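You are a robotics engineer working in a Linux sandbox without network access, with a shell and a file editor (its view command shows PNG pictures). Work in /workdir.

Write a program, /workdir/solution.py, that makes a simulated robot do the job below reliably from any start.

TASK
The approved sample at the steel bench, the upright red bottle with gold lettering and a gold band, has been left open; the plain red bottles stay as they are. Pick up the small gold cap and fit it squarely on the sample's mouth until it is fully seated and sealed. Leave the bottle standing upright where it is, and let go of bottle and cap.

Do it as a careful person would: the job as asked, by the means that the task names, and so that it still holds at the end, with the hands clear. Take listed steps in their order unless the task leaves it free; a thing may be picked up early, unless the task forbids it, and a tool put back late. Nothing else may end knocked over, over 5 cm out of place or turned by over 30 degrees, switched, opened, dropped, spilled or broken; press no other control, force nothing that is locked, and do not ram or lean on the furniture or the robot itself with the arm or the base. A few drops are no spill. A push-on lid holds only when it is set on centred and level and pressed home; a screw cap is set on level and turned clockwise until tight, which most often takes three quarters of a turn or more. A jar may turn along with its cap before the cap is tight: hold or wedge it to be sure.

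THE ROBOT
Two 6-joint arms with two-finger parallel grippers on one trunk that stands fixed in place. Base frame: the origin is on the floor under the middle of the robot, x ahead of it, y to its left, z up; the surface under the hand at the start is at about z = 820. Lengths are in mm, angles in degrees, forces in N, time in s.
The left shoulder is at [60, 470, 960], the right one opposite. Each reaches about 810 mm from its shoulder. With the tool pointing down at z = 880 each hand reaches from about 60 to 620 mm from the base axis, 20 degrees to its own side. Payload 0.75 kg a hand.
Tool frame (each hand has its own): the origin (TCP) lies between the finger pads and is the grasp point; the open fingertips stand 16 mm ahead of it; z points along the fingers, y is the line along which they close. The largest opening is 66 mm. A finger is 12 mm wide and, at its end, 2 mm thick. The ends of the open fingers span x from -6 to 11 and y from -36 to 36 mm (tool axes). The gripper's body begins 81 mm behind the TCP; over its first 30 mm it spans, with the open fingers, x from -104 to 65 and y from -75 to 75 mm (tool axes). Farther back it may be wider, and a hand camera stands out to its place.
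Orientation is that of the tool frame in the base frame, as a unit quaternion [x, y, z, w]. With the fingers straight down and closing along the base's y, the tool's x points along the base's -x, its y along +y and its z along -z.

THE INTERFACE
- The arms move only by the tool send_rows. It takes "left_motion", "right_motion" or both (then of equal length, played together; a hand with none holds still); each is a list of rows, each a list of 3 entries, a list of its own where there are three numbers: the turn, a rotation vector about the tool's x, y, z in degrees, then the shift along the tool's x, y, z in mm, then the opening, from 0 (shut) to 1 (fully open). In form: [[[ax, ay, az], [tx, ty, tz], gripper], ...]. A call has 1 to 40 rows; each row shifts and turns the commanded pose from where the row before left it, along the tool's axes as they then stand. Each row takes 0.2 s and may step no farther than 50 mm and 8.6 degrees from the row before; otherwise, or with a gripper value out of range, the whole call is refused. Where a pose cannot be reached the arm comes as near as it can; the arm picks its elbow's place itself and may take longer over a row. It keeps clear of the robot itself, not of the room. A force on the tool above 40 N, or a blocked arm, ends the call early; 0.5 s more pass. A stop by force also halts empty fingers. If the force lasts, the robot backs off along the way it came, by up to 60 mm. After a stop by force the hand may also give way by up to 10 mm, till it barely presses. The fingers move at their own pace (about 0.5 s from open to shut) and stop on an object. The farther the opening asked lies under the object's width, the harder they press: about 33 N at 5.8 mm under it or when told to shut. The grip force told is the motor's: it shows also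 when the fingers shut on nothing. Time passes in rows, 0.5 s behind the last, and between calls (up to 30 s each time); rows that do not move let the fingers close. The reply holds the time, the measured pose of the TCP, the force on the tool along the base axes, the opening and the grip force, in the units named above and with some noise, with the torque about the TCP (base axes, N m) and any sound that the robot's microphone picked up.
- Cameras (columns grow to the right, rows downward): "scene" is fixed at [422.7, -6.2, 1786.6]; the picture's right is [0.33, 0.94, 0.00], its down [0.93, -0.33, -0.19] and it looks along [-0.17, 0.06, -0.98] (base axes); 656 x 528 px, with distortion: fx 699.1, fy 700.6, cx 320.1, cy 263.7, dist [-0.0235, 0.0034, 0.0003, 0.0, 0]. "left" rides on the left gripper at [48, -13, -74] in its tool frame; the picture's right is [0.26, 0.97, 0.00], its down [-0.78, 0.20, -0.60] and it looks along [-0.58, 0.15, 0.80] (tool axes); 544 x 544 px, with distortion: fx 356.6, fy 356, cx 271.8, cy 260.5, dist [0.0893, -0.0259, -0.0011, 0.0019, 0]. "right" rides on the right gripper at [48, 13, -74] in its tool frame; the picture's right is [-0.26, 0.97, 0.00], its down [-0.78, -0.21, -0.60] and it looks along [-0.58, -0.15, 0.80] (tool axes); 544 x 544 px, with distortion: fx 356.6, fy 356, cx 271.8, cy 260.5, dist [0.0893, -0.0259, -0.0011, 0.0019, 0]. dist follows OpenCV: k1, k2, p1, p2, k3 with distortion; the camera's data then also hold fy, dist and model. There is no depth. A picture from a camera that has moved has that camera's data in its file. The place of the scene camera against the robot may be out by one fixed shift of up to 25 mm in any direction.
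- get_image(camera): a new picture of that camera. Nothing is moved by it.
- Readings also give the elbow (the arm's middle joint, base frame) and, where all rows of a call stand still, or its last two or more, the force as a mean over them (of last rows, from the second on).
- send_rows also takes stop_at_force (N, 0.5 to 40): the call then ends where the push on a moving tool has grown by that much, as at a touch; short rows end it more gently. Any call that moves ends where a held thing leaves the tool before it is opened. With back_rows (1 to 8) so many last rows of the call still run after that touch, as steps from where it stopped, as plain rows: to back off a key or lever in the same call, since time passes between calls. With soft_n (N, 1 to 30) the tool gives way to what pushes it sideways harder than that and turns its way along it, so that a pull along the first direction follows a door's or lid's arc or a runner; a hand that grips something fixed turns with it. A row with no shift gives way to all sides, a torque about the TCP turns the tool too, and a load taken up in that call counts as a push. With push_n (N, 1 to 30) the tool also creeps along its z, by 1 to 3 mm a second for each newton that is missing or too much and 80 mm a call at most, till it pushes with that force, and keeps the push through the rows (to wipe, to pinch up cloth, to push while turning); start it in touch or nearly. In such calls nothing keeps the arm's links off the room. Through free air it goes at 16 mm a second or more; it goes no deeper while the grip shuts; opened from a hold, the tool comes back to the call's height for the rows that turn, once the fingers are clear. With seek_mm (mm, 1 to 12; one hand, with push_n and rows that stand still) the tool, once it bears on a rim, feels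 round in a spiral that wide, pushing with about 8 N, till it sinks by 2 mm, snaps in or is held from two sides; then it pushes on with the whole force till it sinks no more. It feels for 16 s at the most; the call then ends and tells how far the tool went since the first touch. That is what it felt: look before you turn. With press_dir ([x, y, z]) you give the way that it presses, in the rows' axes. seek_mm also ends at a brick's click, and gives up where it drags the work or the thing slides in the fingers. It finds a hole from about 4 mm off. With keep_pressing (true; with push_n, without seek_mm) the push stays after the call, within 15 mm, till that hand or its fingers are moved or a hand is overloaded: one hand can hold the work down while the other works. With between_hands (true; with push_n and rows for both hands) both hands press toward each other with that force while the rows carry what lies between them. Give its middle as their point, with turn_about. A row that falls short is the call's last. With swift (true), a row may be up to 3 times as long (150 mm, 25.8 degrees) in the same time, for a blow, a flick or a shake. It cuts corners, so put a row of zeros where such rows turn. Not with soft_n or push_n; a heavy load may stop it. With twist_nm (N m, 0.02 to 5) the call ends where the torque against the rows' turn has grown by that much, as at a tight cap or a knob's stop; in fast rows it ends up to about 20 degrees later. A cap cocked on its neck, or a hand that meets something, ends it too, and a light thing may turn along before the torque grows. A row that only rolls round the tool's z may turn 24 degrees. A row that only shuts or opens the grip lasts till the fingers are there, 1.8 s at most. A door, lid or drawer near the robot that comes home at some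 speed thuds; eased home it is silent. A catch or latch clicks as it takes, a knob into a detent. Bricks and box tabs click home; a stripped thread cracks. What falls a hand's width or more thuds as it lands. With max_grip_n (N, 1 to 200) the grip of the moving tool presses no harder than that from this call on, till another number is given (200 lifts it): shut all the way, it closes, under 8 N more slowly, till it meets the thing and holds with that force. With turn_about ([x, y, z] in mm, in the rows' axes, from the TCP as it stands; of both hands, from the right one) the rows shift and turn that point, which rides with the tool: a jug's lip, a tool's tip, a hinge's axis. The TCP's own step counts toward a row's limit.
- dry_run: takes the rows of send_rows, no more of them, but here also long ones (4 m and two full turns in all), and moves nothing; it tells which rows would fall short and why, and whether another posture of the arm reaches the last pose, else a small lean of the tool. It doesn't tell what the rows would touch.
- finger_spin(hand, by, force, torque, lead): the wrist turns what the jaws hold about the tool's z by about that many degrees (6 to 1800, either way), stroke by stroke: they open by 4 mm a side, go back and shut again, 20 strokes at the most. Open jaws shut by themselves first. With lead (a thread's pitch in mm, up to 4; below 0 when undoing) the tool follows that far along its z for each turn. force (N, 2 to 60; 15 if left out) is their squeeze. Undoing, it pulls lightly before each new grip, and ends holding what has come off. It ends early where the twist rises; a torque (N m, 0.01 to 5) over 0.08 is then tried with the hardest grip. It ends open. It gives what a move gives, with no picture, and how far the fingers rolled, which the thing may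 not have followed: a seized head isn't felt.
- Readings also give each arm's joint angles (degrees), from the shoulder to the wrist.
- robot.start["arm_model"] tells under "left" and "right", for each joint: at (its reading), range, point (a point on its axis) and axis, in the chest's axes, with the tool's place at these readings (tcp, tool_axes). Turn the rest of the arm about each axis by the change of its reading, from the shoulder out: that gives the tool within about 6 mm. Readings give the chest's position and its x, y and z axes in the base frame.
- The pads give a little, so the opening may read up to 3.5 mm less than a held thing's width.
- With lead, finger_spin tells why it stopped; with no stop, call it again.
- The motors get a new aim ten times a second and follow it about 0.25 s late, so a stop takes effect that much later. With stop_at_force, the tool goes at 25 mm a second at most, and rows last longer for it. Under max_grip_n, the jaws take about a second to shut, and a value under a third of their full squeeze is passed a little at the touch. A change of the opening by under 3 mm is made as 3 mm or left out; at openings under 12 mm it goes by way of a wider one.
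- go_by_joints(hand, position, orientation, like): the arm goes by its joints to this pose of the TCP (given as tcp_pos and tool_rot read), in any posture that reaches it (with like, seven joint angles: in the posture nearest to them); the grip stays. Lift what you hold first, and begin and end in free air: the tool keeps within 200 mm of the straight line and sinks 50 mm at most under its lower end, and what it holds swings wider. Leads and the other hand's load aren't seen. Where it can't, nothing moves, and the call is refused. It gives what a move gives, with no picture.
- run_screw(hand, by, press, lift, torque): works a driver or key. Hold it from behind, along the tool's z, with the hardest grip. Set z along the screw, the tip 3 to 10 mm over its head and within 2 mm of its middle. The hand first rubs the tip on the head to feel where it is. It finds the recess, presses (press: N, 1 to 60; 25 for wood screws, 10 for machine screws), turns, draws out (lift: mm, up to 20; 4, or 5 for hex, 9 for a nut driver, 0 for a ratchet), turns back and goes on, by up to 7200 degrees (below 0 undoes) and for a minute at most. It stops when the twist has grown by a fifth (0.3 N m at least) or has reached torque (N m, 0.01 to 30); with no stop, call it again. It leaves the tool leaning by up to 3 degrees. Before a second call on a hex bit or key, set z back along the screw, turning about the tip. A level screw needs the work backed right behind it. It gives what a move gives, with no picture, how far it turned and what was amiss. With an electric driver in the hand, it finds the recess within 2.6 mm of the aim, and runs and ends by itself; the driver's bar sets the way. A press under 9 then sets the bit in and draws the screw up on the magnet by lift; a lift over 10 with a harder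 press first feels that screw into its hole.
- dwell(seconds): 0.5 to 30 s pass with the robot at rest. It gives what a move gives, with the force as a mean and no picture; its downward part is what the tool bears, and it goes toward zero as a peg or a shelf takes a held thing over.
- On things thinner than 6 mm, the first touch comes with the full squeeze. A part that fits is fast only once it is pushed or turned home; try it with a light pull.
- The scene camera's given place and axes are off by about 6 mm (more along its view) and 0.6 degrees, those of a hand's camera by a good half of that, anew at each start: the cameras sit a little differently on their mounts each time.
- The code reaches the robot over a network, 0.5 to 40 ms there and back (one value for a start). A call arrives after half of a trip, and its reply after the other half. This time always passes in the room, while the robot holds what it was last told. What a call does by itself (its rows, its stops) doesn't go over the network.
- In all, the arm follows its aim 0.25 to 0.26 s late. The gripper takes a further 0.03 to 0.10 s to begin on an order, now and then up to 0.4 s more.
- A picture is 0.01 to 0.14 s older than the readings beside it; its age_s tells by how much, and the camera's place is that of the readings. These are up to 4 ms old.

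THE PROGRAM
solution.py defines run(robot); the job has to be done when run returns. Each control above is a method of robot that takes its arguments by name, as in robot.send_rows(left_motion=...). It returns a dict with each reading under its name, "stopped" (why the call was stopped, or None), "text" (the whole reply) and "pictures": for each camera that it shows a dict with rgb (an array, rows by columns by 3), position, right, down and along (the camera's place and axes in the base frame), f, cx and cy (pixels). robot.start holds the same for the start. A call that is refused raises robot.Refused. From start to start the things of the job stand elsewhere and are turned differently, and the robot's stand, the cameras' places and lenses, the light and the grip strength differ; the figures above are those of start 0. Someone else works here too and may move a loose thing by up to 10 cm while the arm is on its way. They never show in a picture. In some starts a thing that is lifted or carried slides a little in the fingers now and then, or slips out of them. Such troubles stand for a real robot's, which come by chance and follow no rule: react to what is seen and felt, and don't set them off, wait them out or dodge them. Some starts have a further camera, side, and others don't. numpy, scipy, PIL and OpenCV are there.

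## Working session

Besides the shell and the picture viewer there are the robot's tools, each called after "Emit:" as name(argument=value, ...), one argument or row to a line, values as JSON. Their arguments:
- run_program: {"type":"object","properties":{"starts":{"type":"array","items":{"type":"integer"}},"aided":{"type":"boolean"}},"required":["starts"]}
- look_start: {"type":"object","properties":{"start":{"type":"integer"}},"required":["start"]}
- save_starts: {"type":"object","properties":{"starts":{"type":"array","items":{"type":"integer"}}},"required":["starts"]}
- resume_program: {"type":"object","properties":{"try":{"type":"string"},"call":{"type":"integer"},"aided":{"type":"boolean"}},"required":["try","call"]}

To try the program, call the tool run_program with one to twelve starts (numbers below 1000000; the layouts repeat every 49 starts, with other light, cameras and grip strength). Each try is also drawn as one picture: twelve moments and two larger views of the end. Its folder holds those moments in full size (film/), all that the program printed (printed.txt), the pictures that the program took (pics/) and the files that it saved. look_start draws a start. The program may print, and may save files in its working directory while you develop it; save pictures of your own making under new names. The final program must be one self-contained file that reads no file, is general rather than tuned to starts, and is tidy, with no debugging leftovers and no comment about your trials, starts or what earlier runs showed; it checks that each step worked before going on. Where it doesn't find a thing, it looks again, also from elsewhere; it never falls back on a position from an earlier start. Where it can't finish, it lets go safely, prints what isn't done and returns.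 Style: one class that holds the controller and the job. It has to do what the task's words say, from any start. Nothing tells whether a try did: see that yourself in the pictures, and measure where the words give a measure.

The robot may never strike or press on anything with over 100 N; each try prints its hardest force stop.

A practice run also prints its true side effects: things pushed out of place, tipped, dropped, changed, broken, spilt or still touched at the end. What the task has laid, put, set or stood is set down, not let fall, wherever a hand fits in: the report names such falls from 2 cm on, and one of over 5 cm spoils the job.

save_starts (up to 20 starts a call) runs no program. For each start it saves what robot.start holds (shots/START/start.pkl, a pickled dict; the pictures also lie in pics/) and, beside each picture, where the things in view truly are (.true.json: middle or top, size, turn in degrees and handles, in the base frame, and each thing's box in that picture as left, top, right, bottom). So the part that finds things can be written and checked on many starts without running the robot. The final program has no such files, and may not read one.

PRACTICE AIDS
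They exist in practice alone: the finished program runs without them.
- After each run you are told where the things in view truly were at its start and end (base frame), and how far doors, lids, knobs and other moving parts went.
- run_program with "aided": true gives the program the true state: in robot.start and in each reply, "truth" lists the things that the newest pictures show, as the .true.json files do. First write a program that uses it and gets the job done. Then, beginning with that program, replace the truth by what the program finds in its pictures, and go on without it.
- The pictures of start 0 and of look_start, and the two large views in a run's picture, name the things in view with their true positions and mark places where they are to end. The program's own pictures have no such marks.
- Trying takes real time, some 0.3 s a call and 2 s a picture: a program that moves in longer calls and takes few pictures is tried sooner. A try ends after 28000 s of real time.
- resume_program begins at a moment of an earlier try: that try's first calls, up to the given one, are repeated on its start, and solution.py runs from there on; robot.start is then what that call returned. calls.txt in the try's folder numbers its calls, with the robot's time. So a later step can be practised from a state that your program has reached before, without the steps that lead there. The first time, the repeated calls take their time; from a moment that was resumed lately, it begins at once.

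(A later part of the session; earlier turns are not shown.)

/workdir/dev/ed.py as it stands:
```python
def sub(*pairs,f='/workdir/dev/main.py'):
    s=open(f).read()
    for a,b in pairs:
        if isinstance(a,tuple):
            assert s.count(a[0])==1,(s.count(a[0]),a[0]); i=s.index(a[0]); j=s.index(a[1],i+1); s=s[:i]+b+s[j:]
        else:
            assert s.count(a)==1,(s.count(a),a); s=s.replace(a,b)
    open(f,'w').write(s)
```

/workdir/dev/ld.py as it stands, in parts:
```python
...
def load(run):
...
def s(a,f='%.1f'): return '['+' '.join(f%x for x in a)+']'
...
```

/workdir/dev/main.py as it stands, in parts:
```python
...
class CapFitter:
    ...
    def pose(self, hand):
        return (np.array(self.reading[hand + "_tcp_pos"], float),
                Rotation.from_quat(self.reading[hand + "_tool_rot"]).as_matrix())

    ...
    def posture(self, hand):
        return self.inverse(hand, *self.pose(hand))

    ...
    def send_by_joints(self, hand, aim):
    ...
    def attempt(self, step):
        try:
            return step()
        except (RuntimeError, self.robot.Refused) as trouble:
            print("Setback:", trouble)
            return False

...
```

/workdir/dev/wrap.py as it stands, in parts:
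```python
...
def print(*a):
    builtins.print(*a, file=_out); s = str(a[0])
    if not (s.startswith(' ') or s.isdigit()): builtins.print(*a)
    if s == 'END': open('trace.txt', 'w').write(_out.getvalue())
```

View /workdir/runs/025_start164670/film.png

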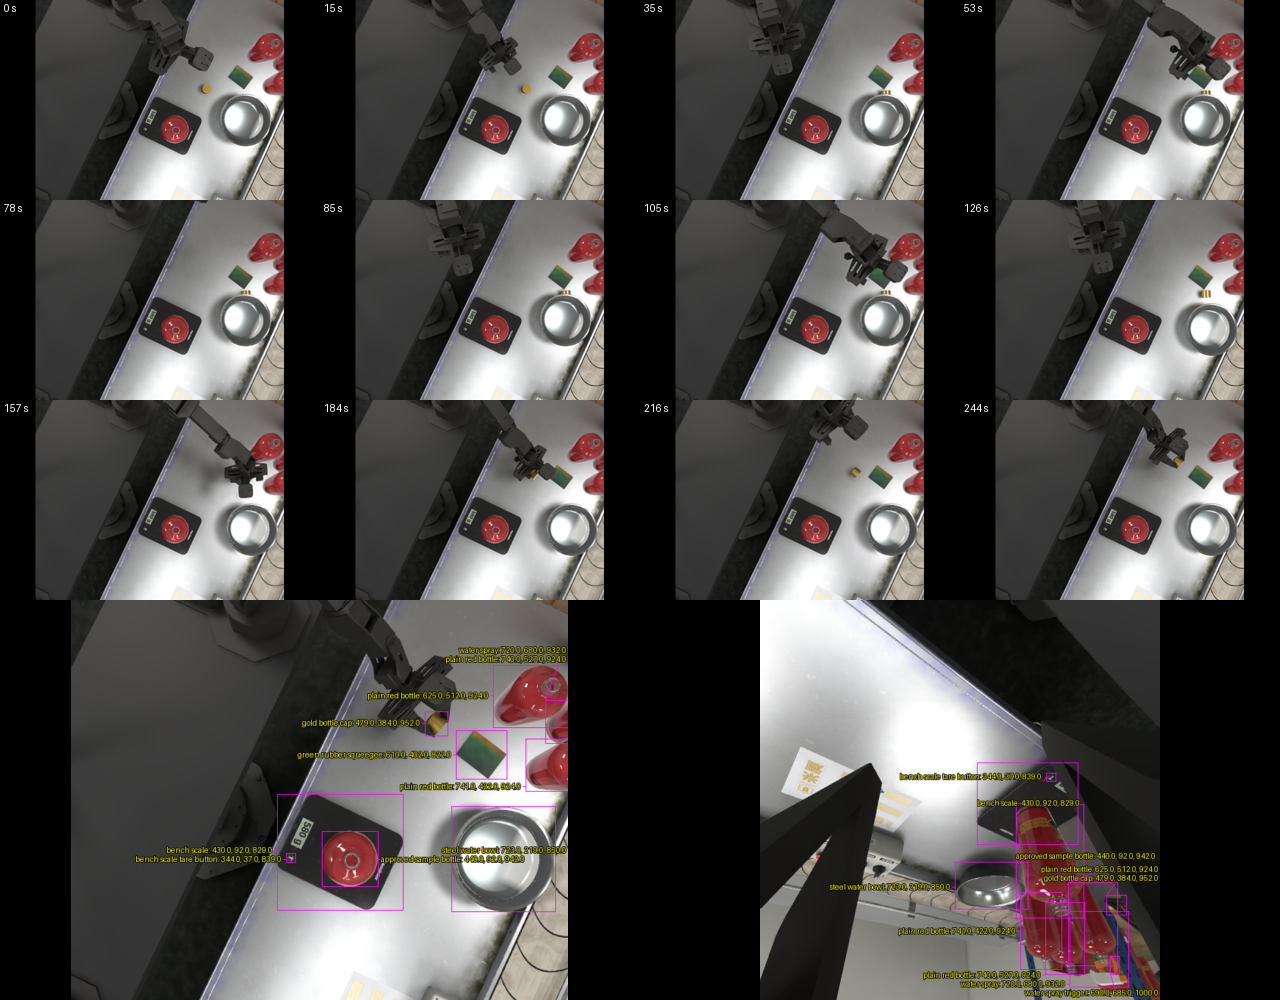

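```bash
cd /workdir; python - <<'EOF'
import sys;sys.path.insert(0,'dev')
from ld import *
L,F=load('runs/025_start164670')
for r in L[134:]:
    if 'hand' in r: print(r['n'],r['tag'],s(r['aim']),s(r['q']),r['left_joint angles'])
print(L[0]['arm_model']['left'])
print(L[-1]['text'])
import glob
n=0;tot=0
for run in sorted(glob.glob('runs/01[6-9]*')+glob.glob('runs/02*')):
    try: L,F=load(run)
    except Exception: continue
    for a,b in zip(L,L[1:]):
        if a['tag'].startswith('J'):
            tot+=1
            if abs(a['q'][4])<10: print(run,a['n'],a['tag'],s(a['q'][3:]),a[a['hand']+'_joint angles'][4:])
print(tot)
EOF
```

```text
134 move<travel<spot_cap [-15.2 -85.7 124.4 0.1 31.1 -0.2] [-15.6 -86.9 125.0 -0.4 29.8 0.0] [15.6, -8.2, 0.0, 136.2, 0.0, 29.9, 0.3]
136 Jsend_by_joints<move<approach [-7.5 -70.1 131.3 7.4 -24.3 -6.6] [-7.6 -70.1 131.2 7.3 -23.7 -6.5] [7.6, 8.7, 0.0, 142.4, -19.0, -24.7, 11.6]
137 move<approach<pick [-7.6 -72.4 131.5 7.3 -23.4 -6.4] [-7.4 -70.3 131.4 7.8 -23.5 -6.6] [7.4, 8.4, 0.0, 142.6, -19.7, -24.3, 11.9]
138 move<approach<pick [-7.6 -73.3 132.0 7.6 -25.3 -6.4] [-7.7 -71.6 131.8 7.6 -25.1 -6.0] [7.7, 7.2, 0.0, 143.0, -17.7, -25.7, 9.9]
140 move<approach<pick [-8.3 -62.7 123.7 6.5 -26.8 -6.0] [-7.9 -62.2 124.3 6.8 -26.9 -6.2] [7.9, 16.5, 0.0, 135.5, -16.4, -27.4, 9.4]
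142 move<pick<tumble [-9.0 -59.9 120.9 6.0 -26.9 -5.4] [-9.0 -59.8 121.7 5.9 -26.9 -5.3] [9.0, 19.0, 0.0, 132.9, -14.3, -27.4, 8.2]
143 set_opening<pick<tumble [-9.0 -59.9 120.9 6.0 -26.9 -5.4] [-9.0 -59.7 121.5 5.8 -26.6 -5.0] [9.0, 19.1, 0.0, 132.7, -14.0, -27.0, 8.0]
144 move<lift<pick [-8.2 -71.2 126.6 6.3 -21.4 -6.0] [-8.2 -69.5 126.6 6.4 -21.4 -6.1] [8.1, 9.3, 0.0, 137.8, -19.5, -22.3, 12.8]
145 Jsend_by_joints<move<lift [-8.2 -83.4 122.1 5.3 -5.4 -6.9] [-8.2 -81.6 123.0 5.0 -5.8 -7.0] [8.1, -2.9, 0.0, 134.2, -54.1, -9.0, 49.0]
146 Jsend_by_joints<move<lift [-8.2 -84.9 121.0 4.8 -1.7 -7.2] [-8.2 -83.0 121.9 5.0 -2.0 -7.3] [8.2, -4.3, 0.0, 133.2, -76.8, -7.5, 71.8]
{'at': [36.91, -4.65, 0.0, 72.61, 0.05, 112.75, 36.89], 'range': [[-175.0, 175.0], [-104.0, 70.0], [0.0, 0.0], [2.0, 178.0], [-175.0, 175.0], [-105.0, 126.0], [-175.0, 175.0]], 'point': [[60.0, 470.0, -48.0], [60.0, 470.0, 0.0], [60.0, 470.0, 0.0], [88.0, 449.0, 303.8], [236.2, 337.6, 378.9], [310.3, 281.9, 416.4], [309.3, 282.7, 311.7]], 'axis': [[0.0, 0.0, -1.0], [0.6006, 0.7995, 0.0], [0.0, 0.0, 0.0], [0.6006, 0.7995, 0.0], [-0.7411, 0.5567, -0.3752], [0.6009, 0.7993, -0.0008], [0.0104, -0.0068, 0.9999]], 'slides': [False, False, False, False, False, False, False], 'tcp': [308.3, 283.3, 216.7], 'tool_axes': [[-1.0, 0.0, 0.0096], [0.0001, 1.0, 0.0068], [-0.0096, 0.0068, -0.9999]]}
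t: 243.3
left_tcp_pos: [480.6, 383.8, 955.8]
left_tool_rot: [0.13, 0.885, -0.07, 0.442]
left_force: [1.1, 1.3, -4.1]
left_ft_torque: [-0.24, -0.04, -0.24]
left_gripper_width: 35.6
left_grip_force: 33.1
left_joint angles: [8.2, -4.3, 0.0, 133.2, -76.8, -7.5, 71.8]
left_elbow: [97.0, 464.9, 1263.9]
right_tcp_pos: [233.6, -266.4, 1142.3]
right_tool_rot: [-0.42, 0.903, 0.042, 0.084]
right_force: [6.3, 9.2, 6.7]
right_ft_torque: [0.28, -0.26, -0.06]
right_gripper_width: 66.0
right_grip_force: 0.0
right_joint angles: [49.2, -22.4, 0.0, 97.3, 0.5, 94.4, -0.7]
right_elbow: [20.9, -515.1, 1260.1]
chest position: [0.0, -0.0, 959.9]
chest axes: [[1.0, 0.0, 0.0], [0.0, 1.0, 0.0], [0.0, 0.0, 1.0]]
stops so far: 1, the hardest at 40 N
runs/016_start17 19 Jmove<approach<pick [0.2 9.1 -0.4] [2.9, 9.1, -3.1]
runs/016_start17 21 Jmove<approach<pick [1.2 8.5 -1.1] [6.9, 8.7, -8.2]
runs/016_start17 23 Jmove<pick<hand_over [0.7 9.5 -0.8] [3.4, 9.6, -4.2]
runs/016_start17 26 Jmove<set_down<hand_over [0.3 5.2 -0.1] [1.7, 5.3, -2.0]
runs/016_start17 27 Jlower<set_down<hand_over [0.6 4.7 -0.4] [4.6, 4.9, -5.3]
runs/016_start17 28 Jlower<set_down<hand_over [0.5 4.1 0.1] [-0.6, 4.2, 0.0]
runs/016_start17 29 Jlower<set_down<hand_over [0.6 3.6 -0.1] [-0.4, 3.8, -0.2]
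runs/016_start17 30 Jlower<set_down<hand_over [0.6 3.1 -0.1] [0.0, 3.2, -0.6]
runs/016_start17 31 Jlower<set_down<hand_over [0.5 2.5 -0.0] [0.0, 2.6, -0.5]
runs/016_start17 32 Jlower<set_down<hand_over [0.7 1.9 0.0] [0.5, 2.0, -1.1]
runs/016_start17 33 Jlower<set_down<hand_over [0.6 1.3 0.0] [0.6, 1.5, -1.2]
runs/016_start17 34 Jlower<set_down<hand_over [0.6 0.9 -0.1] [0.5, 1.0, -1.2]
runs/016_start17 35 Jlower<set_down<hand_over [0.7 0.4 -0.1] [0.4, 0.5, -1.1]
runs/016_start17 36 Jlower<set_down<hand_over [0.7 -0.4 -0.1] [0.0, -0.3, -0.7]
runs/016_start17 37 Jlower<set_down<hand_over [0.6 -1.1 -0.0] [-0.7, -1.1, 0.2]
runs/016_start17 38 Jlet_go<set_down<hand_over [0.4 -1.1 -0.1] [0.2, -1.1, -0.6]
runs/016_start17 40 Jmove<let_go<set_down [0.7 5.2 -0.2] [1.7, 5.3, -2.5]
runs/016_start19 26 Jmove<set_down<hand_over [0.6 9.3 -0.2] [0.0, 9.5, -0.7]
runs/016_start19 27 Jlower<set_down<hand_over [0.7 9.1 -0.0] [-0.3, 9.0, -0.4]
runs/016_start19 28 Jlower<set_down<hand_over [0.6 8.4 0.0] [-0.7, 8.4, 0.0]
runs/016_start19 29 Jlower<set_down<hand_over [0.6 7.7 0.3] [-1.3, 7.8, 0.7]
runs/016_start19 30 Jlower<set_down<hand_over [0.6 7.4 0.2] [-1.8, 7.4, 1.1]
runs/016_start19 31 Jlower<set_down<hand_over [0.6 6.8 0.2] [-1.6, 6.8, 1.0]
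runs/016_start19 32 Jlower<set_down<hand_over [0.6 6.3 0.2] [-1.8, 6.4, 1.1]
runs/016_start19 33 Jlower<set_down<hand_over [0.4 6.0 0.3] [-1.9, 6.0, 1.3]
runs/016_start19 34 Jlower<set_down<hand_over [0.5 5.5 0.1] [-2.0, 5.6, 1.5]
runs/016_start19 35 Jlower<set_down<hand_over [0.5 5.2 0.2] [-2.2, 5.1, 1.6]
runs/016_start19 36 Jlower<set_down<hand_over [0.5 4.3 0.2] [-2.6, 4.4, 2.0]
runs/016_start19 37 Jlet_go<set_down<hand_over [0.3 4.3 0.3] [-3.0, 4.3, 2.5]
runs/016_start19 39 Jmove<let_go<set_down [0.3 9.9 0.3] [-1.6, 9.8, 1.3]
runs/016_start20 47 Jmove<travel<stand_clear [-0.9 -5.4 0.2] [0.9, -5.2, -0.1]
runs/016_start21 21 Jmove<approach<pick [0.4 9.7 0.0] [0.2, 9.9, -0.6]
runs/016_start21 26 Jmove<set_down<hand_over [0.8 4.4 -0.3] [3.2, 4.6, -4.0]
runs/016_start21 27 Jlower<set_down<hand_over [0.7 4.0 -0.1] [1.3, 4.3, -2.0]
runs/016_start21 28 Jlower<set_down<hand_over [0.8 3.6 -0.2] [1.3, 3.7, -2.0]
runs/016_start21 29 Jlower<set_down<hand_over [0.7 3.1 -0.1] [0.3, 3.2, -1.0]
runs/016_start21 30 Jlower<set_down<hand_over [0.7 2.5 -0.1] [0.1, 2.7, -0.7]
runs/016_start21 31 Jlower<set_down<hand_over [0.6 2.1 0.1] [-0.7, 2.2, 0.1]
runs/016_start21 32 Jlower<set_down<hand_over [0.7 1.6 -0.1] [-1.3, 1.7, 0.7]
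runs/016_start21 33 Jlower<set_down<hand_over [0.6 1.1 -0.1] [-1.5, 1.2, 0.9]
runs/016_start21 34 Jlower<set_down<hand_over [0.9 0.6 -0.0] [-1.1, 0.7, 0.2]
runs/016_start21 35 Jlower<set_down<hand_over [0.9 -0.1 -0.1] [-1.1, 0.0, 0.2]
runs/016_start21 36 Jlower<set_down<hand_over [0.8 -0.9 0.1] [-1.6, -0.7, 0.7]
runs/016_start21 37 Jlower<set_down<hand_over [1.0 -1.6 0.0] [-2.5, -1.5, 1.5]
runs/016_start21 38 Jlet_go<set_down<hand_over [1.1 -1.7 0.0] [-1.2, -1.6, 0.0]
runs/016_start21 40 Jmove<let_go<set_down [1.3 4.8 -0.3] [3.0, 4.8, -4.4]
runs/016_start22 11 Jmove<approach<pick [-0.0 -6.8 -0.3] [-3.1, -6.9, 3.1]
runs/016_start31 19 Jmove<approach<pick [0.2 9.1 0.2] [-0.9, 9.1, 0.7]
runs/016_start31 21 Jmove<approach<pick [0.5 8.4 -0.6] [3.6, 8.3, -4.2]
runs/016_start31 23 Jmove<pick<hand_over [0.4 9.1 -0.6] [3.1, 9.0, -3.6]
runs/016_start31 26 Jmove<set_down<hand_over [0.3 4.9 -0.1] [3.7, 5.1, -4.2]
runs/016_start31 27 Jlower<set_down<hand_over [0.6 4.9 -0.1] [1.5, 4.9, -2.1]
runs/016_start31 28 Jlower<set_down<hand_over [0.5 4.0 -0.2] [1.4, 4.1, -1.9]
runs/016_start31 29 Jlower<set_down<hand_over [0.5 3.6 0.0] [0.7, 3.5, -1.3]
runs/016_start31 30 Jlower<set_down<hand_over [0.4 2.8 -0.1] [-0.1, 2.8, -0.4]
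runs/016_start31 31 Jlower<set_down<hand_over [0.2 2.4 0.1] [-0.9, 2.4, 0.5]
runs/016_start31 32 Jlower<set_down<hand_over [0.5 1.8 -0.1] [-1.0, 1.9, 0.5]
runs/016_start31 33 Jlower<set_down<hand_over [0.3 1.2 0.0] [-1.1, 1.2, 0.7]
runs/016_start31 34 Jlower<set_down<hand_over [0.4 0.7 -0.0] [-1.2, 0.7, 0.7]
runs/016_start31 35 Jlower<set_down<hand_over [0.3 0.0 -0.0] [-1.2, 0.2, 0.8]
runs/016_start31 36 Jlower<set_down<hand_over [0.3 -0.4 -0.0] [-1.2, -0.5, 0.8]
runs/016_start31 37 Jlower<set_down<hand_over [0.4 -1.3 -0.0] [-1.6, -1.2, 1.2]
runs/016_start31 38 Jlet_go<set_down<hand_over [0.2 -1.6 -0.0] [-0.7, -1.4, 0.4]
runs/016_start31 40 Jmove<let_go<set_down [0.7 4.5 -0.2] [2.4, 4.6, -3.3]
runs/016_start32 26 Jmove<set_down<hand_over [-0.9 7.5 0.6] [-4.7, 7.6, 5.7]
runs/016_start32 27 Jlower<set_down<hand_over [-0.6 7.2 0.3] [-1.7, 7.3, 2.2]
runs/016_start32 28 Jlower<set_down<hand_over [-0.7 6.7 0.1] [-0.3, 6.6, 1.0]
runs/016_start32 29 Jlower<set_down<hand_over [-0.6 6.1 -0.0] [0.8, 6.1, -0.3]
runs/016_start32 30 Jlower<set_down<hand_over [-0.6 5.5 -0.0] [1.0, 5.6, -0.4]
runs/016_start32 31 Jlower<set_down<hand_over [-0.5 5.3 -0.1] [1.1, 5.1, -0.6]
runs/016_start32 32 Jlower<set_down<hand_over [-0.5 4.5 -0.2] [1.4, 4.6, -0.9]
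runs/016_start32 33 Jlower<set_down<hand_over [-0.5 4.3 -0.2] [1.8, 4.2, -1.2]
runs/016_start32 34 Jlower<set_down<hand_over [-0.5 3.5 -0.2] [2.3, 3.7, -1.9]
runs/016_start32 35 Jlower<set_down<hand_over [-0.4 3.0 -0.2] [1.6, 3.1, -1.2]
runs/016_start32 36 Jlower<set_down<hand_over [-0.4 2.3 -0.1] [-0.2, 2.4, 0.5]
runs/016_start32 37 Jlower<set_down<hand_over [-0.4 1.6 0.1] [-2.6, 1.7, 3.1]
runs/016_start32 38 Jlet_go<set_down<hand_over [-0.2 1.6 0.0] [-4.1, 1.7, 4.3]
runs/016_start32 40 Jmove<let_go<set_down [0.2 7.9 -0.2] [1.2, 7.9, -1.5]
runs/016_start5 19 Jmove<approach<pick [-0.3 7.4 0.1] [-1.4, 7.6, 1.7]
runs/016_start5 21 Jmove<approach<pick [-0.4 7.4 0.5] [-3.4, 7.6, 3.9]
runs/016_start5 23 Jmove<pick<hand_over [-0.8 7.9 0.8] [-5.2, 8.1, 6.0]
runs/016_start5 26 Jmove<set_down<hand_over [-1.0 3.1 0.8] [-13.4, 3.2, 14.4]
runs/016_start5 27 Jlower<set_down<hand_over [-0.8 2.6 0.8] [-16.4, 2.9, 17.2]
runs/016_start5 28 Jlower<set_down<hand_over [-0.8 2.1 0.8] [-19.8, 2.4, 20.6]
runs/016_start5 29 Jlower<set_down<hand_over [-0.9 1.2 0.4] [-18.9, 1.4, 19.8]
runs/016_start5 30 Jlower<set_down<hand_over [-0.6 0.7 0.3] [-18.6, 0.8, 19.2]
runs/016_start5 31 Jlower<set_down<hand_over [-0.4 0.2 0.1] [-19.0, 0.3, 19.4]
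runs/016_start5 32 Jlower<set_down<hand_over [-0.5 -0.1 -0.0] [-18.1, -0.2, 18.5]
runs/016_start5 33 Jlower<set_down<hand_over [-0.4 -0.6 -0.2] [-16.8, -0.7, 17.2]
runs/016_start5 34 Jlower<set_down<hand_over [-0.3 -1.2 -0.3] [-13.5, -1.3, 13.7]
runs/016_start5 35 Jlower<set_down<hand_over [-0.3 -1.9 -0.3] [-8.9, -1.9, 9.3]
runs/016_start5 36 Jlower<set_down<hand_over [-0.6 -2.7 -0.2] [-3.3, -2.7, 3.9]
runs/016_start5 37 Jlower<set_down<hand_over [-0.8 -3.5 -0.0] [-0.1, -3.5, 0.9]
runs/016_start5 38 Jlet_go<set_down<hand_over [-0.6 -3.7 -0.3] [-3.4, -3.6, 4.0]
runs/016_start5 40 Jmove<let_go<set_down [-0.3 3.2 -0.3] [2.1, 3.2, -1.8]
runs/017_start28 11 Jmove<approach<pick [-0.4 4.7 0.6] [-7.8, 4.7, 8.2]
runs/017_start28 13 Jmove<approach<pick [0.6 2.2 -0.1] [3.5, 2.3, -4.1]
runs/017_start28 15 Jmove<pick<fetch_cap [-0.5 2.8 -0.1] [2.0, 2.8, -1.5]
runs/017_start30 11 Jmove<approach<pick [-0.3 2.8 0.0] [0.7, 3.1, -0.5]
runs/017_start30 13 Jmove<approach<pick [0.2 1.3 0.0] [-0.4, 1.3, 0.2]
runs/017_start30 15 Jmove<pick<fetch_cap [-0.3 -0.4 0.0] [-1.9, -0.2, 2.1]
runs/017_start33 10 Jmove<approach<pick [-0.4 -0.6 0.1] [4.8, -0.6, -4.4]
runs/017_start33 12 Jmove<approach<pick [0.8 -3.1 -0.5] [-9.2, -3.0, 8.3]
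runs/017_start33 14 Jmove<pick<fetch_cap [0.7 -3.6 -1.0] [-17.9, -3.5, 17.2]
runs/017_start33 16 Jmove<travel<stand_clear [0.9 7.1 -1.1] [9.1, 7.3, -10.0]
runs/017_start33 17 Jmove<set_down<stand_clear [0.2 0.5 0.1] [6.3, 0.6, -6.6]
runs/017_start33 18 Jmove<set_down<stand_clear [0.2 0.3 -0.0] [5.5, 0.5, -5.7]
runs/017_start33 19 Jlower<set_down<stand_clear [0.1 -0.3 0.1] [6.8, -0.1, -6.9]
runs/017_start33 20 Jlower<set_down<stand_clear [-0.0 -0.2 0.2] [6.4, -0.1, -6.5]
runs/017_start33 21 Jlower<set_down<stand_clear [0.1 -0.9 0.2] [5.8, -1.1, -6.0]
runs/017_start33 22 Jlower<set_down<stand_clear [0.5 -2.0 0.2] [4.3, -1.9, -4.7]
runs/017_start33 23 Jlower<set_down<stand_clear [0.4 -2.5 0.2] [2.0, -2.4, -2.5]
runs/017_start33 24 Jlower<set_down<stand_clear [0.4 -2.9 0.2] [1.4, -3.0, -1.8]
runs/017_start33 25 Jlower<set_down<stand_clear [0.4 -3.5 0.0] [0.9, -3.6, -1.3]
runs/017_start33 26 Jlower<set_down<stand_clear [0.3 -4.1 0.0] [-0.6, -4.2, 0.3]
runs/017_start33 27 Jlower<set_down<stand_clear [0.2 -4.4 -0.2] [-3.8, -4.3, 3.5]
runs/017_start33 28 Jlower<set_down<stand_clear [0.3 -4.3 -0.3] [-3.3, -4.3, 2.9]
runs/017_start33 29 Jlet_go<set_down<stand_clear [0.3 -4.4 -0.1] [-3.1, -4.3, 2.7]
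runs/017_start33 31 Jmove<let_go<set_down [0.2 2.1 0.0] [-2.9, 2.2, 2.7]
runs/017_start33 41 Jmove<approach<pick [-0.5 -0.2 -0.0] [2.2, -0.3, -1.9]
runs/017_start33 43 Jmove<approach<pick [0.8 -2.7 -0.6] [-10.6, -2.8, 9.8]
runs/017_start33 45 Jmove<pick<fetch_cap [0.7 -3.3 -0.6] [-13.6, -3.3, 12.7]
runs/017_start34 11 Jmove<approach<pick [0.3 -7.8 -0.2] [-1.4, -7.8, 1.1]
runs/017_start34 13 Jmove<approach<pick [0.5 -9.3 -0.6] [-3.4, -9.3, 2.9]
runs/017_start34 15 Jmove<pick<fetch_cap [0.2 -9.6 -0.3] [-2.0, -9.4, 1.8]
runs/017_start36 11 Jmove<approach<pick [-0.1 1.3 -0.1] [-2.0, 1.3, 2.2]
runs/017_start36 13 Jmove<approach<pick [0.6 -1.2 -0.1] [-5.9, -1.0, 5.3]
runs/017_start36 15 Jmove<pick<fetch_cap [1.0 -1.8 -0.4] [-12.2, -1.7, 11.1]
runs/017_start81 27 Jmove<set_down<hand_over [-0.8 7.6 0.8] [-6.0, 7.8, 6.8]
runs/017_start81 28 Jlower<set_down<hand_over [-1.0 6.7 1.0] [-6.8, 6.8, 7.7]
runs/017_start81 29 Jlower<set_down<hand_over [-1.1 6.6 1.0] [-7.4, 6.8, 8.3]
runs/017_start81 30 Jlower<set_down<hand_over [-1.0 7.2 1.1] [-7.6, 7.3, 8.6]
runs/017_start81 31 Jlower<set_down<hand_over [-0.6 6.7 0.8] [-6.1, 6.9, 6.7]
runs/017_start81 32 Jlower<set_down<hand_over [-0.6 6.2 0.8] [-6.1, 6.3, 6.7]
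runs/017_start81 33 Jlower<set_down<hand_over [-0.6 5.7 0.8] [-6.3, 5.9, 6.9]
runs/017_start81 34 Jlower<set_down<hand_over [-0.6 5.2 0.6] [-6.8, 5.3, 7.4]
runs/017_start81 35 Jlower<set_down<hand_over [-0.6 4.7 0.5] [-7.7, 4.8, 8.2]
runs/017_start81 36 Jlower<set_down<hand_over [-0.6 4.3 0.7] [-8.2, 4.4, 8.7]
runs/017_start81 37 Jlower<set_down<hand_over [-0.6 3.9 0.7] [-9.0, 4.0, 9.5]
runs/017_start81 38 Jlower<set_down<hand_over [-0.6 3.4 0.6] [-9.7, 3.4, 10.2]
runs/017_start81 39 Jlet_go<set_down<hand_over [-0.6 3.2 0.6] [-9.4, 3.3, 9.9]
runs/017_start81 41 Jmove<let_go<set_down [-0.4 8.8 0.3] [-2.3, 9.0, 2.6]
runs/018_start33 5 Jsend_by_joints<_job<_run_code [0.6 9.4 -1.4] [7.8, 9.4, -8.6]
runs/018_start33 6 Jsend_by_joints<_job<_run_code [0.3 -3.0 0.2] [3.2, -2.9, -3.4]
runs/019_start54 10 Jsend_by_joints<move<approach [33.9 9.7 -45.2] [-59.9, 45.6, 95.7]
runs/019_start55 10 Jsend_by_joints<move<approach [-0.3 -3.3 0.1] [2.2, -3.4, -1.9]
runs/019_start55 12 Jsend_by_joints<move<approach [-0.6 -5.2 0.5] [5.6, -5.1, -5.0]
runs/019_start55 14 Jsend_by_joints<move<pick [-1.0 -5.4 0.4] [4.0, -5.3, -3.1]
runs/019_start56 11 Jsend_by_joints<move<approach [-0.0 -0.8 -0.2] [-1.6, -1.0, 1.7]
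runs/019_start56 13 Jsend_by_joints<move<approach [-1.4 -6.5 0.8] [8.4, -6.4, -7.0]
runs/019_start56 15 Jsend_by_joints<move<pick [-1.3 -8.3 0.9] [7.1, -8.4, -5.9]
runs/019_start58 26 Jsend_by_joints<move<set_down [0.3 5.0 -0.1] [1.4, 5.0, -1.8]
runs/019_start58 27 Jsend_by_joints<lower<set_down [0.3 4.3 -0.3] [1.9, 4.4, -2.2]
runs/019_start58 28 Jsend_by_joints<lower<set_down [0.3 4.0 -0.2] [3.8, 4.1, -4.2]
runs/019_start58 29 Jsend_by_joints<lower<set_down [0.3 4.1 -0.3] [3.1, 4.2, -3.4]
runs/019_start58 30 Jsend_by_joints<lower<set_down [0.2 3.6 -0.2] [3.1, 3.8, -3.3]
runs/019_start58 31 Jsend_by_joints<lower<set_down [0.2 3.1 -0.2] [3.4, 3.3, -3.6]
< truncated lines 189-304 >
...Jsend_by_joints<lower<set_down [0.2 -4.7 0.5] [6.0, -4.7, -6.3]
runs/022_start8 446 Jsend_by_joints<lower<set_down [0.3 -5.3 0.6] [6.3, -5.3, -6.6]
runs/022_start8 447 Jsend_by_joints<lower<set_down [0.4 -6.7 0.5] [4.8, -6.6, -5.2]
runs/022_start8 448 Jsend_by_joints<lower<set_down [-0.1 -6.9 0.8] [8.0, -6.8, -7.8]
runs/022_start8 449 Jsend_by_joints<lower<set_down [-0.3 -6.9 0.6] [5.8, -6.9, -5.5]
runs/022_start8 450 Jsend_by_joints<let_go<set_down [-0.6 -6.8 0.9] [6.6, -6.8, -6.1]
runs/022_start8 452 Jsend_by_joints<move<let_go [-0.5 -1.2 0.2] [9.8, -1.2, -9.4]
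runs/022_start8 463 Jsend_by_joints<move<approach [-0.3 -6.4 -0.2] [-2.8, -6.4, 3.1]
runs/022_start8 465 Jsend_by_joints<move<approach [0.5 -7.1 -0.1] [-0.8, -7.1, 0.3]
runs/022_start8 467 Jsend_by_joints<move<pick [-0.0 -6.4 -0.3] [-2.4, -6.4, 2.4]
runs/022_start8 581 Jsend_by_joints<move<travel [-0.1 2.2 -0.0] [-1.1, 2.4, 1.2]
runs/022_start8 582 Jsend_by_joints<move<set_down [0.2 -1.4 -0.1] [-1.8, -1.4, 1.7]
runs/022_start8 583 Jsend_by_joints<lower<set_down [0.3 -2.2 0.0] [-1.4, -2.1, 1.0]
runs/022_start8 584 Jsend_by_joints<lower<set_down [0.3 -1.9 -0.1] [0.3, -1.9, -0.5]
runs/022_start8 585 Jsend_by_joints<lower<set_down [-0.3 -2.4 -0.1] [-2.8, -2.4, 2.9]
runs/022_start8 586 Jsend_by_joints<lower<set_down [-0.1 -3.0 -0.2] [-6.1, -2.9, 6.1]
runs/022_start8 587 Jsend_by_joints<lower<set_down [0.1 -3.4 -0.5] [-7.2, -3.3, 7.1]
runs/022_start8 588 Jsend_by_joints<lower<set_down [0.1 -3.7 -0.4] [-7.7, -3.8, 7.5]
runs/022_start8 589 Jsend_by_joints<lower<set_down [0.2 -4.1 -0.6] [-7.2, -4.2, 7.0]
runs/022_start8 590 Jsend_by_joints<lower<set_down [0.1 -4.7 -0.5] [-6.6, -4.7, 6.4]
runs/022_start8 591 Jsend_by_joints<lower<set_down [0.0 -5.0 -0.5] [-6.0, -5.2, 6.0]
runs/022_start8 592 Jsend_by_joints<lower<set_down [-0.1 -5.4 -0.3] [-4.3, -5.2, 4.2]
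runs/022_start8 593 Jsend_by_joints<let_go<set_down [0.1 -5.6 -0.2] [-2.3, -5.4, 2.0]
runs/022_start8 595 Jsend_by_joints<move<let_go [-0.2 -0.5 -0.2] [-4.8, -0.4, 4.9]
runs/022_start9 26 Jsend_by_joints<move<set_down [0.1 3.1 0.5] [-7.0, 3.0, 6.8]
runs/022_start9 27 Jsend_by_joints<lower<set_down [0.2 2.5 0.3] [-7.5, 2.6, 7.2]
runs/022_start9 28 Jsend_by_joints<lower<set_down [0.1 2.8 0.5] [-9.1, 2.9, 9.0]
runs/022_start9 29 Jsend_by_joints<lower<set_down [0.2 2.8 0.4] [-9.8, 2.9, 9.6]
runs/022_start9 30 Jsend_by_joints<lower<set_down [0.2 2.7 0.4] [-8.2, 2.7, 8.0]
runs/022_start9 31 Jsend_by_joints<lower<set_down [0.3 1.9 0.2] [-8.3, 2.0, 7.9]
runs/022_start9 32 Jsend_by_joints<lower<set_down [0.3 1.5 0.1] [-9.3, 1.5, 9.0]
runs/022_start9 33 Jsend_by_joints<lower<set_down [0.2 0.9 0.1] [-10.2, 1.0, 10.0]
runs/022_start9 34 Jsend_by_joints<lower<set_down [0.2 0.5 0.1] [-11.0, 0.5, 10.7]
runs/022_start9 35 Jsend_by_joints<lower<set_down [0.1 -0.3 -0.1] [-10.6, -0.2, 10.3]
runs/022_start9 36 Jsend_by_joints<lower<set_down [0.3 -1.1 -0.1] [-9.3, -1.0, 8.9]
runs/022_start9 37 Jsend_by_joints<lower<set_down [0.3 -0.9 -0.2] [-9.1, -1.0, 8.8]
runs/022_start9 38 Jsend_by_joints<let_go<set_down [0.2 -1.1 -0.2] [-9.8, -1.0, 9.5]
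runs/022_start9 40 Jsend_by_joints<move<let_go [0.6 5.2 -0.1] [1.0, 5.2, -1.7]
runs/022_start9 46 Jsend_by_joints<move<approach [-0.1 5.8 0.0] [-0.2, 5.8, 0.1]
runs/022_start9 48 Jsend_by_joints<move<approach [-0.0 8.6 0.3] [1.5, 8.5, -1.5]
runs/022_start9 50 Jsend_by_joints<move<pick [-0.1 9.2 -0.1] [-0.9, 9.1, 0.8]
runs/023_start1 18 Jsend_by_joints<move<rise [-0.2 5.9 0.7] [-5.4, 6.2, 5.6]
runs/023_start1 20 Jsend_by_joints<let_go<stand_clear [-0.4 6.3 0.6] [-5.1, 6.5, 5.4]
runs/023_start17 19 Jsend_by_joints<move<approach [0.3 9.0 -0.5] [3.7, 9.2, -4.0]
runs/023_start17 21 Jsend_by_joints<move<approach [1.3 8.7 -1.2] [7.2, 8.8, -8.6]
runs/023_start17 23 Jsend_by_joints<move<pick [0.9 9.5 -0.8] [4.5, 9.6, -5.5]
runs/023_start17 26 Jsend_by_joints<move<set_down [1.2 5.2 -1.0] [10.0, 5.4, -11.3]
runs/023_start17 27 Jsend_by_joints<lower<set_down [1.3 4.7 -1.2] [14.6, 4.9, -16.1]
runs/023_start17 28 Jsend_by_joints<lower<set_down [1.3 4.2 -1.4] [17.9, 4.5, -19.3]
runs/023_start17 29 Jsend_by_joints<lower<set_down [1.3 3.3 -1.2] [19.2, 3.6, -20.5]
runs/023_start17 30 Jsend_by_joints<lower<set_down [1.2 2.9 -1.1] [19.8, 3.2, -21.0]
runs/023_start17 31 Jsend_by_joints<lower<set_down [1.1 2.3 -0.8] [18.9, 2.4, -20.1]
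runs/023_start17 32 Jsend_by_joints<lower<set_down [1.2 1.7 -0.5] [14.9, 1.8, -16.1]
runs/023_start17 33 Jsend_by_joints<lower<set_down [1.1 1.4 -0.2] [12.9, 1.4, -14.0]
runs/023_start17 34 Jsend_by_joints<lower<set_down [1.1 0.8 -0.2] [11.6, 0.8, -12.7]
runs/023_start17 35 Jsend_by_joints<lower<set_down [1.0 0.1 -0.1] [11.3, 0.1, -12.4]
runs/023_start17 36 Jsend_by_joints<lower<set_down [1.2 -0.3 0.1] [10.9, -0.2, -12.2]
runs/023_start17 37 Jsend_by_joints<lower<set_down [1.0 -0.6 0.1] [10.5, -0.5, -11.6]
runs/023_start17 38 Jsend_by_joints<let_go<set_down [1.0 -0.6 0.1] [10.5, -0.5, -11.6]
runs/023_start17 40 Jsend_by_joints<move<lift [1.3 5.5 -0.2] [0.1, 5.5, -1.3]
runs/023_start22 11 Jsend_by_joints<move<approach [-0.0 -8.4 -0.1] [-1.2, -8.3, 1.1]
runs/023_start22 17 Jsend_by_joints<move<lift [0.0 -8.3 -0.5] [-3.5, -8.2, 3.3]
runs/024_start107 26 Jsend_by_joints<move<set_down [0.9 4.9 -0.1] [-0.1, 5.0, -0.8]
runs/024_start107 27 Jsend_by_joints<lower<set_down [0.7 4.6 -0.1] [1.2, 4.6, -2.0]
runs/024_start107 28 Jsend_by_joints<lower<set_down [0.5 4.0 0.1] [-0.2, 4.3, -0.4]
runs/024_start107 29 Jsend_by_joints<lower<set_down [0.8 3.5 -0.1] [0.5, 3.6, -1.3]
runs/024_start107 30 Jsend_by_joints<lower<set_down [0.7 2.9 -0.0] [0.3, 3.1, -1.0]
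runs/024_start107 31 Jsend_by_joints<lower<set_down [0.8 2.7 -0.0] [0.3, 2.6, -1.0]
runs/024_start107 32 Jsend_by_joints<lower<set_down [0.7 2.0 0.0] [0.1, 2.0, -0.9]
runs/024_start107 33 Jsend_by_joints<lower<set_down [0.8 1.3 -0.1] [0.3, 1.3, -1.1]
runs/024_start107 34 Jsend_by_joints<lower<set_down [0.8 1.0 -0.0] [0.6, 1.0, -1.4]
runs/024_start107 35 Jsend_by_joints<lower<set_down [0.7 0.4 0.1] [0.9, 0.4, -1.7]
runs/024_start107 36 Jsend_by_joints<lower<set_down [0.6 -0.1 -0.1] [1.0, -0.1, -1.6]
runs/024_start107 37 Jsend_by_joints<lower<set_down [0.7 -0.8 0.1] [0.7, -0.8, -1.4]
runs/024_start107 38 Jsend_by_joints<lower<set_down [1.1 -1.1 0.0] [-0.6, -1.0, -0.5]
runs/024_start107 39 Jsend_by_joints<let_go<set_down [1.0 -1.1 -0.1] [-0.5, -1.0, -0.6]
runs/024_start107 41 Jsend_by_joints<move<lift [0.4 5.1 -0.0] [0.6, 5.1, -1.1]
runs/024_start107 47 Jsend_by_joints<move<approach [9.2 7.5 -11.5] [-52.0, 13.9, 61.2]
runs/024_start107 49 Jsend_by_joints<move<approach [7.9 10.0 -10.5] [-42.3, 14.5, 50.2]
runs/024_start130 27 Jsend_by_joints<move<set_down [-0.1 7.7 -0.1] [0.4, 7.8, -0.3]
runs/024_start130 28 Jsend_by_joints<lower<set_down [-0.3 7.5 -0.4] [2.9, 7.5, -2.7]
runs/024_start130 29 Jsend_by_joints<lower<set_down [-0.3 7.0 -0.6] [3.8, 7.1, -3.6]
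runs/024_start130 30 Jsend_by_joints<lower<set_down [-0.2 6.4 -0.6] [5.0, 6.5, -4.9]
runs/024_start130 31 Jsend_by_joints<lower<set_down [-0.0 6.0 -0.6] [5.6, 6.2, -5.6]
runs/024_start130 32 Jsend_by_joints<lower<set_down [-0.4 5.6 -0.3] [3.7, 5.6, -3.4]
runs/024_start130 33 Jsend_by_joints<lower<set_down [-0.4 5.2 -0.4] [4.0, 5.1, -3.6]
runs/024_start130 34 Jsend_by_joints<lower<set_down [-0.4 4.4 -0.3] [3.5, 4.6, -3.2]
runs/024_start130 35 Jsend_by_joints<lower<set_down [-0.5 3.9 -0.2] [3.1, 4.1, -2.6]
runs/024_start130 36 Jsend_by_joints<lower<set_down [-0.5 3.6 -0.3] [2.8, 3.6, -2.3]
runs/024_start130 37 Jsend_by_joints<lower<set_down [-0.2 3.4 -0.4] [6.5, 3.5, -6.3]
runs/024_start130 38 Jsend_by_joints<lower<set_down [-0.0 3.2 -0.4] [8.8, 3.3, -8.9]
runs/024_start130 39 Jsend_by_joints<lower<set_down [-0.1 2.7 -0.6] [11.1, 2.9, -11.1]
runs/024_start130 40 Jsend_by_joints<lower<set_down [-0.0 1.8 -0.4] [9.8, 2.0, -9.8]
runs/024_start130 41 Jsend_by_joints<let_go<set_down [-0.1 1.7 -0.3] [11.4, 1.8, -11.3]
runs/024_start130 43 Jsend_by_joints<move<lift [-0.9 7.5 -0.7] [5.6, 7.5, -4.7]
runs/024_start261350 11 Jsend_by_joints<move<approach [-0.0 -7.2 -0.2] [-1.0, -7.1, 1.0]
runs/024_start261350 13 Jsend_by_joints<move<approach [0.3 -9.7 0.0] [-0.4, -9.5, 0.0]
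runs/024_start261350 17 Jsend_by_joints<move<lift [1.1 -5.9 -1.1] [-10.5, -5.9, 9.4]
runs/024_start466644 20 Jsend_by_joints<move<approach [0.5 8.4 -0.3] [1.9, 8.4, -2.4]
runs/024_start466644 22 Jsend_by_joints<move<approach [1.3 8.6 -0.9] [4.9, 8.8, -6.2]
runs/024_start466644 24 Jsend_by_joints<move<pick [0.5 9.5 -0.7] [4.1, 9.7, -4.6]
runs/024_start466644 27 Jsend_by_joints<move<set_down [0.9 6.1 -0.8] [7.4, 6.2, -8.3]
runs/024_start466644 28 Jsend_by_joints<lower<set_down [0.9 5.6 -1.0] [9.5, 5.8, -10.4]
runs/024_start466644 29 Jsend_by_joints<lower<set_down [0.8 5.2 -1.0] [10.1, 5.4, -10.9]
runs/024_start466644 30 Jsend_by_joints<lower<set_down [0.7 4.7 -1.0] [11.2, 4.8, -11.9]
runs/024_start466644 31 Jsend_by_joints<lower<set_down [0.7 4.0 -1.0] [12.6, 4.3, -13.4]
runs/024_start466644 32 Jsend_by_joints<lower<set_down [0.7 3.6 -1.0] [13.4, 3.8, -14.1]
runs/024_start466644 33 Jsend_by_joints<lower<set_down [0.7 3.0 -0.9] [14.9, 3.2, -15.6]
runs/024_start466644 34 Jsend_by_joints<lower<set_down [0.9 2.5 -1.0] [18.4, 2.8, -19.3]
runs/024_start466644 35 Jsend_by_joints<lower<set_down [0.9 2.2 -0.8] [18.0, 2.4, -18.9]
runs/024_start466644 36 Jsend_by_joints<lower<set_down [0.8 1.7 -0.5] [14.6, 1.9, -15.5]
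runs/024_start466644 37 Jsend_by_joints<lower<set_down [0.7 1.1 -0.2] [13.1, 1.3, -13.8]
runs/024_start466644 38 Jsend_by_joints<lower<set_down [0.5 0.6 -0.1] [12.5, 0.7, -13.1]
runs/024_start466644 39 Jsend_by_joints<lower<set_down [0.3 0.6 0.0] [12.8, 0.5, -13.1]
runs/024_start466644 40 Jsend_by_joints<let_go<set_down [0.4 0.4 -0.1] [12.1, 0.5, -12.5]
runs/024_start466644 42 Jsend_by_joints<move<lift [-0.0 7.2 -0.1] [1.0, 7.1, -1.1]
runs/024_start602020 10 Jsend_by_joints<move<approach [0.3 -2.1 -0.1] [-4.5, -1.9, 4.1]
runs/024_start602020 12 Jsend_by_joints<move<approach [-0.7 -5.4 0.7] [6.8, -5.5, -6.2]
runs/024_start602020 14 Jsend_by_joints<move<pick [-1.5 -5.8 1.1] [11.5, -5.8, -10.2]
runs/024_start602020 16 Jsend_by_joints<move<lift [-1.9 -0.7 0.3] [11.5, -0.6, -9.8]
runs/024_start803121 29 Jsend_by_joints<lower<set_down [0.1 9.2 -0.2] [2.2, 9.3, -2.5]
runs/024_start803121 30 Jsend_by_joints<lower<set_down [0.2 8.5 -0.3] [2.4, 8.7, -2.7]
runs/024_start803121 31 Jsend_by_joints<lower<set_down [0.3 8.2 -0.2] [2.3, 8.3, -2.7]
runs/024_start803121 32 Jsend_by_joints<lower<set_down [0.5 7.9 -0.2] [0.6, 8.0, -1.1]
runs/024_start803121 33 Jsend_by_joints<lower<set_down [0.5 7.3 -0.1] [-0.1, 7.4, -0.4]
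runs/024_start803121 34 Jsend_by_joints<lower<set_down [0.4 7.1 0.0] [-0.5, 7.0, 0.0]
runs/024_start803121 35 Jsend_by_joints<lower<set_down [0.4 6.4 0.0] [-1.2, 6.6, 0.8]
runs/024_start803121 36 Jsend_by_joints<lower<set_down [0.3 5.9 0.2] [-1.5, 6.0, 1.1]
runs/024_start803121 37 Jsend_by_joints<lower<set_down [0.1 5.5 0.3] [-1.8, 5.5, 1.6]
runs/024_start803121 38 Jsend_by_joints<lower<set_down [0.2 5.5 0.0] [0.8, 5.5, -1.1]
runs/024_start803121 39 Jsend_by_joints<let_go<set_down [0.1 5.4 0.1] [-1.2, 5.4, 1.1]
runs/024_start813851 11 Jsend_by_joints<move<approach [-0.4 -9.5 -0.2] [-1.2, -9.5, 1.4]
runs/024_start813851 18 Jsend_by_joints<move<lift [1.1 -7.9 -0.8] [-6.6, -7.8, 5.3]
runs/024_start910831 27 Jsend_by_joints<move<set_down [0.4 9.5 -0.1] [0.4, 9.5, -0.9]
runs/024_start910831 28 Jsend_by_joints<lower<set_down [0.4 9.1 -0.3] [1.7, 9.2, -2.2]
runs/024_start910831 29 Jsend_by_joints<lower<set_down [0.5 8.5 -0.5] [2.4, 8.6, -2.8]
runs/024_start910831 30 Jsend_by_joints<lower<set_down [0.1 8.2 0.1] [-0.3, 8.4, 0.2]
runs/024_start910831 31 Jsend_by_joints<lower<set_down [-0.0 7.8 0.2] [-0.7, 8.0, 0.5]
runs/024_start910831 32 Jsend_by_joints<lower<set_down [0.6 7.4 -0.0] [0.2, 7.5, -0.8]
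runs/024_start910831 33 Jsend_by_joints<lower<set_down [0.5 7.2 -0.1] [0.7, 7.2, -1.3]
runs/024_start910831 34 Jsend_by_joints<lower<set_down [0.6 6.7 -0.1] [0.7, 6.8, -1.3]
runs/024_start910831 35 Jsend_by_joints<lower<set_down [0.5 6.0 -0.2] [0.6, 6.1, -1.2]
runs/024_start910831 36 Jsend_by_joints<lower<set_down [0.5 5.5 -0.0] [0.5, 5.6, -1.1]
runs/024_start910831 37 Jsend_by_joints<lower<set_down [0.4 5.2 -0.1] [-0.2, 5.3, -0.3]
runs/024_start910831 38 Jsend_by_joints<lower<set_down [0.3 4.7 0.0] [-0.3, 4.8, -0.2]
runs/024_start910831 39 Jsend_by_joints<lower<set_down [0.4 4.0 0.1] [-0.2, 4.1, -0.4]
runs/024_start910831 40 Jsend_by_joints<let_go<set_down [0.4 4.0 0.1] [-0.5, 4.1, 0.0]
runs/024_start910831 42 Jsend_by_joints<move<lift [0.2 9.4 -0.4] [1.8, 9.6, -2.0]
runs/024_start989381 11 Jsend_by_joints<move<approach [0.3 -8.3 0.5] [2.5, -8.4, -2.9]
runs/024_start989381 17 Jsend_by_joints<move<lift [-0.0 -6.8 0.4] [3.7, -6.8, -3.7]
runs/025_start118905 19 Jsend_by_joints<move<approach [0.5 9.6 -0.1] [1.0, 9.6, -1.6]
runs/025_start118905 21 Jsend_by_joints<move<approach [1.1 8.8 -0.8] [4.4, 8.9, -5.4]
runs/025_start118905 23 Jsend_by_joints<move<pick [0.5 8.7 -0.3] [2.8, 8.8, -3.4]
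runs/025_start118905 26 Jsend_by_joints<move<set_down [0.4 4.6 -0.2] [2.7, 4.8, -3.1]
runs/025_start118905 27 Jsend_by_joints<lower<set_down [0.4 4.4 -0.3] [2.5, 4.4, -2.9]
runs/025_start118905 28 Jsend_by_joints<lower<set_down [0.3 3.7 -0.2] [1.4, 3.8, -1.7]
runs/025_start118905 29 Jsend_by_joints<lower<set_down [0.1 3.4 0.1] [0.7, 3.4, -0.9]
runs/025_start118905 30 Jsend_by_joints<lower<set_down [0.4 3.3 -0.3] [4.0, 3.4, -4.4]
runs/025_start118905 31 Jsend_by_joints<lower<set_down [0.2 1.9 -0.0] [4.1, 2.0, -4.4]
runs/025_start118905 32 Jsend_by_joints<lower<set_down [0.2 1.5 -0.0] [4.5, 1.6, -4.7]
runs/025_start118905 33 Jsend_by_joints<lower<set_down [0.2 0.9 -0.0] [5.0, 0.9, -5.3]
runs/025_start118905 34 Jsend_by_joints<lower<set_down [0.1 0.7 -0.0] [5.1, 0.8, -5.3]
runs/025_start118905 35 Jsend_by_joints<lower<set_down [0.1 0.2 -0.0] [5.2, 0.2, -5.4]
runs/025_start118905 36 Jsend_by_joints<lower<set_down [0.1 -0.3 -0.0] [5.3, -0.3, -5.4]
runs/025_start118905 37 Jsend_by_joints<lower<set_down [-0.1 -0.8 0.1] [5.4, -0.8, -5.4]
runs/025_start118905 38 Jsend_by_joints<lower<set_down [-0.1 -1.3 0.1] [3.3, -1.4, -3.2]
runs/025_start118905 39 Jsend_by_joints<let_go<set_down [-0.2 -1.5 0.1] [3.4, -1.4, -3.4]
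runs/025_start118905 41 Jsend_by_joints<move<lift [-0.8 5.0 -0.1] [1.8, 5.1, -1.2]
runs/025_start164670 11 Jsend_by_joints<move<approach [0.3 3.0 -0.0] [-1.5, 3.0, 1.3]
runs/025_start164670 13 Jsend_by_joints<move<approach [0.3 1.0 -0.1] [-1.0, 1.1, 0.7]
runs/025_start164670 15 Jsend_by_joints<move<pick [-0.2 0.8 -0.0] [-0.6, 0.8, 0.7]
runs/025_start164670 17 Jsend_by_joints<move<lift [-0.6 4.6 0.2] [-2.5, 4.7, 3.1]
runs/025_start164670 72 Jsend_by_joints<move<approach [-18.3 6.6 23.2] [-65.0, 24.1, 83.5]
runs/025_start164670 145 Jsend_by_joints<move<lift [5.0 -5.8 -7.0] [-54.1, -9.0, 49.0]
runs/025_start54572 18 Jsend_by_joints<move<rise [-1.1 5.7 1.6] [-14.9, 5.9, 16.0]
runs/025_start54572 20 Jsend_by_joints<let_go<stand_clear [-0.9 6.0 1.4] [-13.1, 6.2, 14.0]
855
```

```bash
cd /workdir/dev; cat > e.py <<'EOF'
from ed import sub
sub(("self.send_by_joints(hand, (self.posture(hand) + aim) / 2)","self.send_by_joints(hand, (self.posture(hand) + aim) / 2, slack=20)"),
('''    def send_by_joints(self, hand, aim):
        if abs(aim[5]) < 4:
''','''    def send_by_joints(self, hand, aim, slack=4):
        """Go to a posture, giving up a slight yaw for which the forearm would roll far."""
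        if abs(aim[5]) < slack:
'''))
EOF
python e.py; cd ..; cat dev/main.py dev/wrap.py > solution.py; cat >> solution.py <<'EOF'
_D = Dev
class Dev(_D):
    def do_job(s):
        p, a = s.pose('left'); s.carrier = 'left'; s.taken_from = (np.array([508.6, 376.9, 844.4]), a)
        s.attempt(s.stand_clear); print('carrier', s.carrier, s.pose('left')[0])
EOF
```

```text
(no output)
```

Emit:
resume_program(
  try="025_start164670",
  call=146,
  aided=true,
)

```text
start 164670: the program ran to its end; ended at 244 s after 5 calls; force stops 1, the hardest at 40 N; side effects: sample bottle/cap tipped; sample bottle/cap is still touched; picture: runs/026_start164670/film.png
truly, at the start (base frame, mm): approved sample bottle middle [440.0, 92.0, 942.0], turned -90.0 degrees; gold bottle cap middle [500.0, 292.0, 833.0], turned -90.0 degrees; bench scale middle [430.0, 92.0, 829.0], turned -90.0 degrees; bench scale tare button middle [344.0, 37.0, 839.0], slid to -0.0 (shut 0.0, open 2.0)
truly, at the end (base frame, mm): approved sample bottle middle [440.0, 92.0, 942.0], turned -90.0 degrees; gold bottle cap middle [479.0, 383.0, 952.0], turned 75.0 degrees; green rubber squeegee middle [610.0, 402.0, 822.0], turned -102.0 degrees; plain red bottle middle [625.0, 512.0, 924.0], turned -10.0 degrees; plain red bottle middle [741.0, 422.0, 924.0], turned -90.0 degrees; plain red bottle middle [740.0, 527.0, 924.0], turned -50.0 degrees; steel water bowl middle [723.0, 219.0, 850.0], turned -105.0 degrees; bench scale middle [430.0, 92.0, 829.0], turned -90.0 degrees; water spray trigger middle [690.0, 685.0, 1000.0], turned to -0.0 degrees (shut 0.0, open 20.0); water spray middle [720.0, 680.0, 932.0], turned -10.0 degrees; bench scale tare button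 middle [344.0, 37.0, 839.0], slid to -0.0 (shut 0.0, open 2.0)
truly, parts that move: bench scale tare button slides from 0 (shut) to 2 (open) mm: -0 at the start, -0 to -0 on the way, -0 at the end; water spray trigger turns from 0 (shut) to 20 (open) degrees: -0 at the start, -0 to -0 on the way, -0 at the end
Setback: it found no way there; nothing moved
carrier left [480.2 383.7 955.9]
END t 243.2 calls 4 snapped False dips [] presses 0 TRUE rel [  39.   291.  -107.5] tilt 91 0 maxtilt 0 stops 0
```

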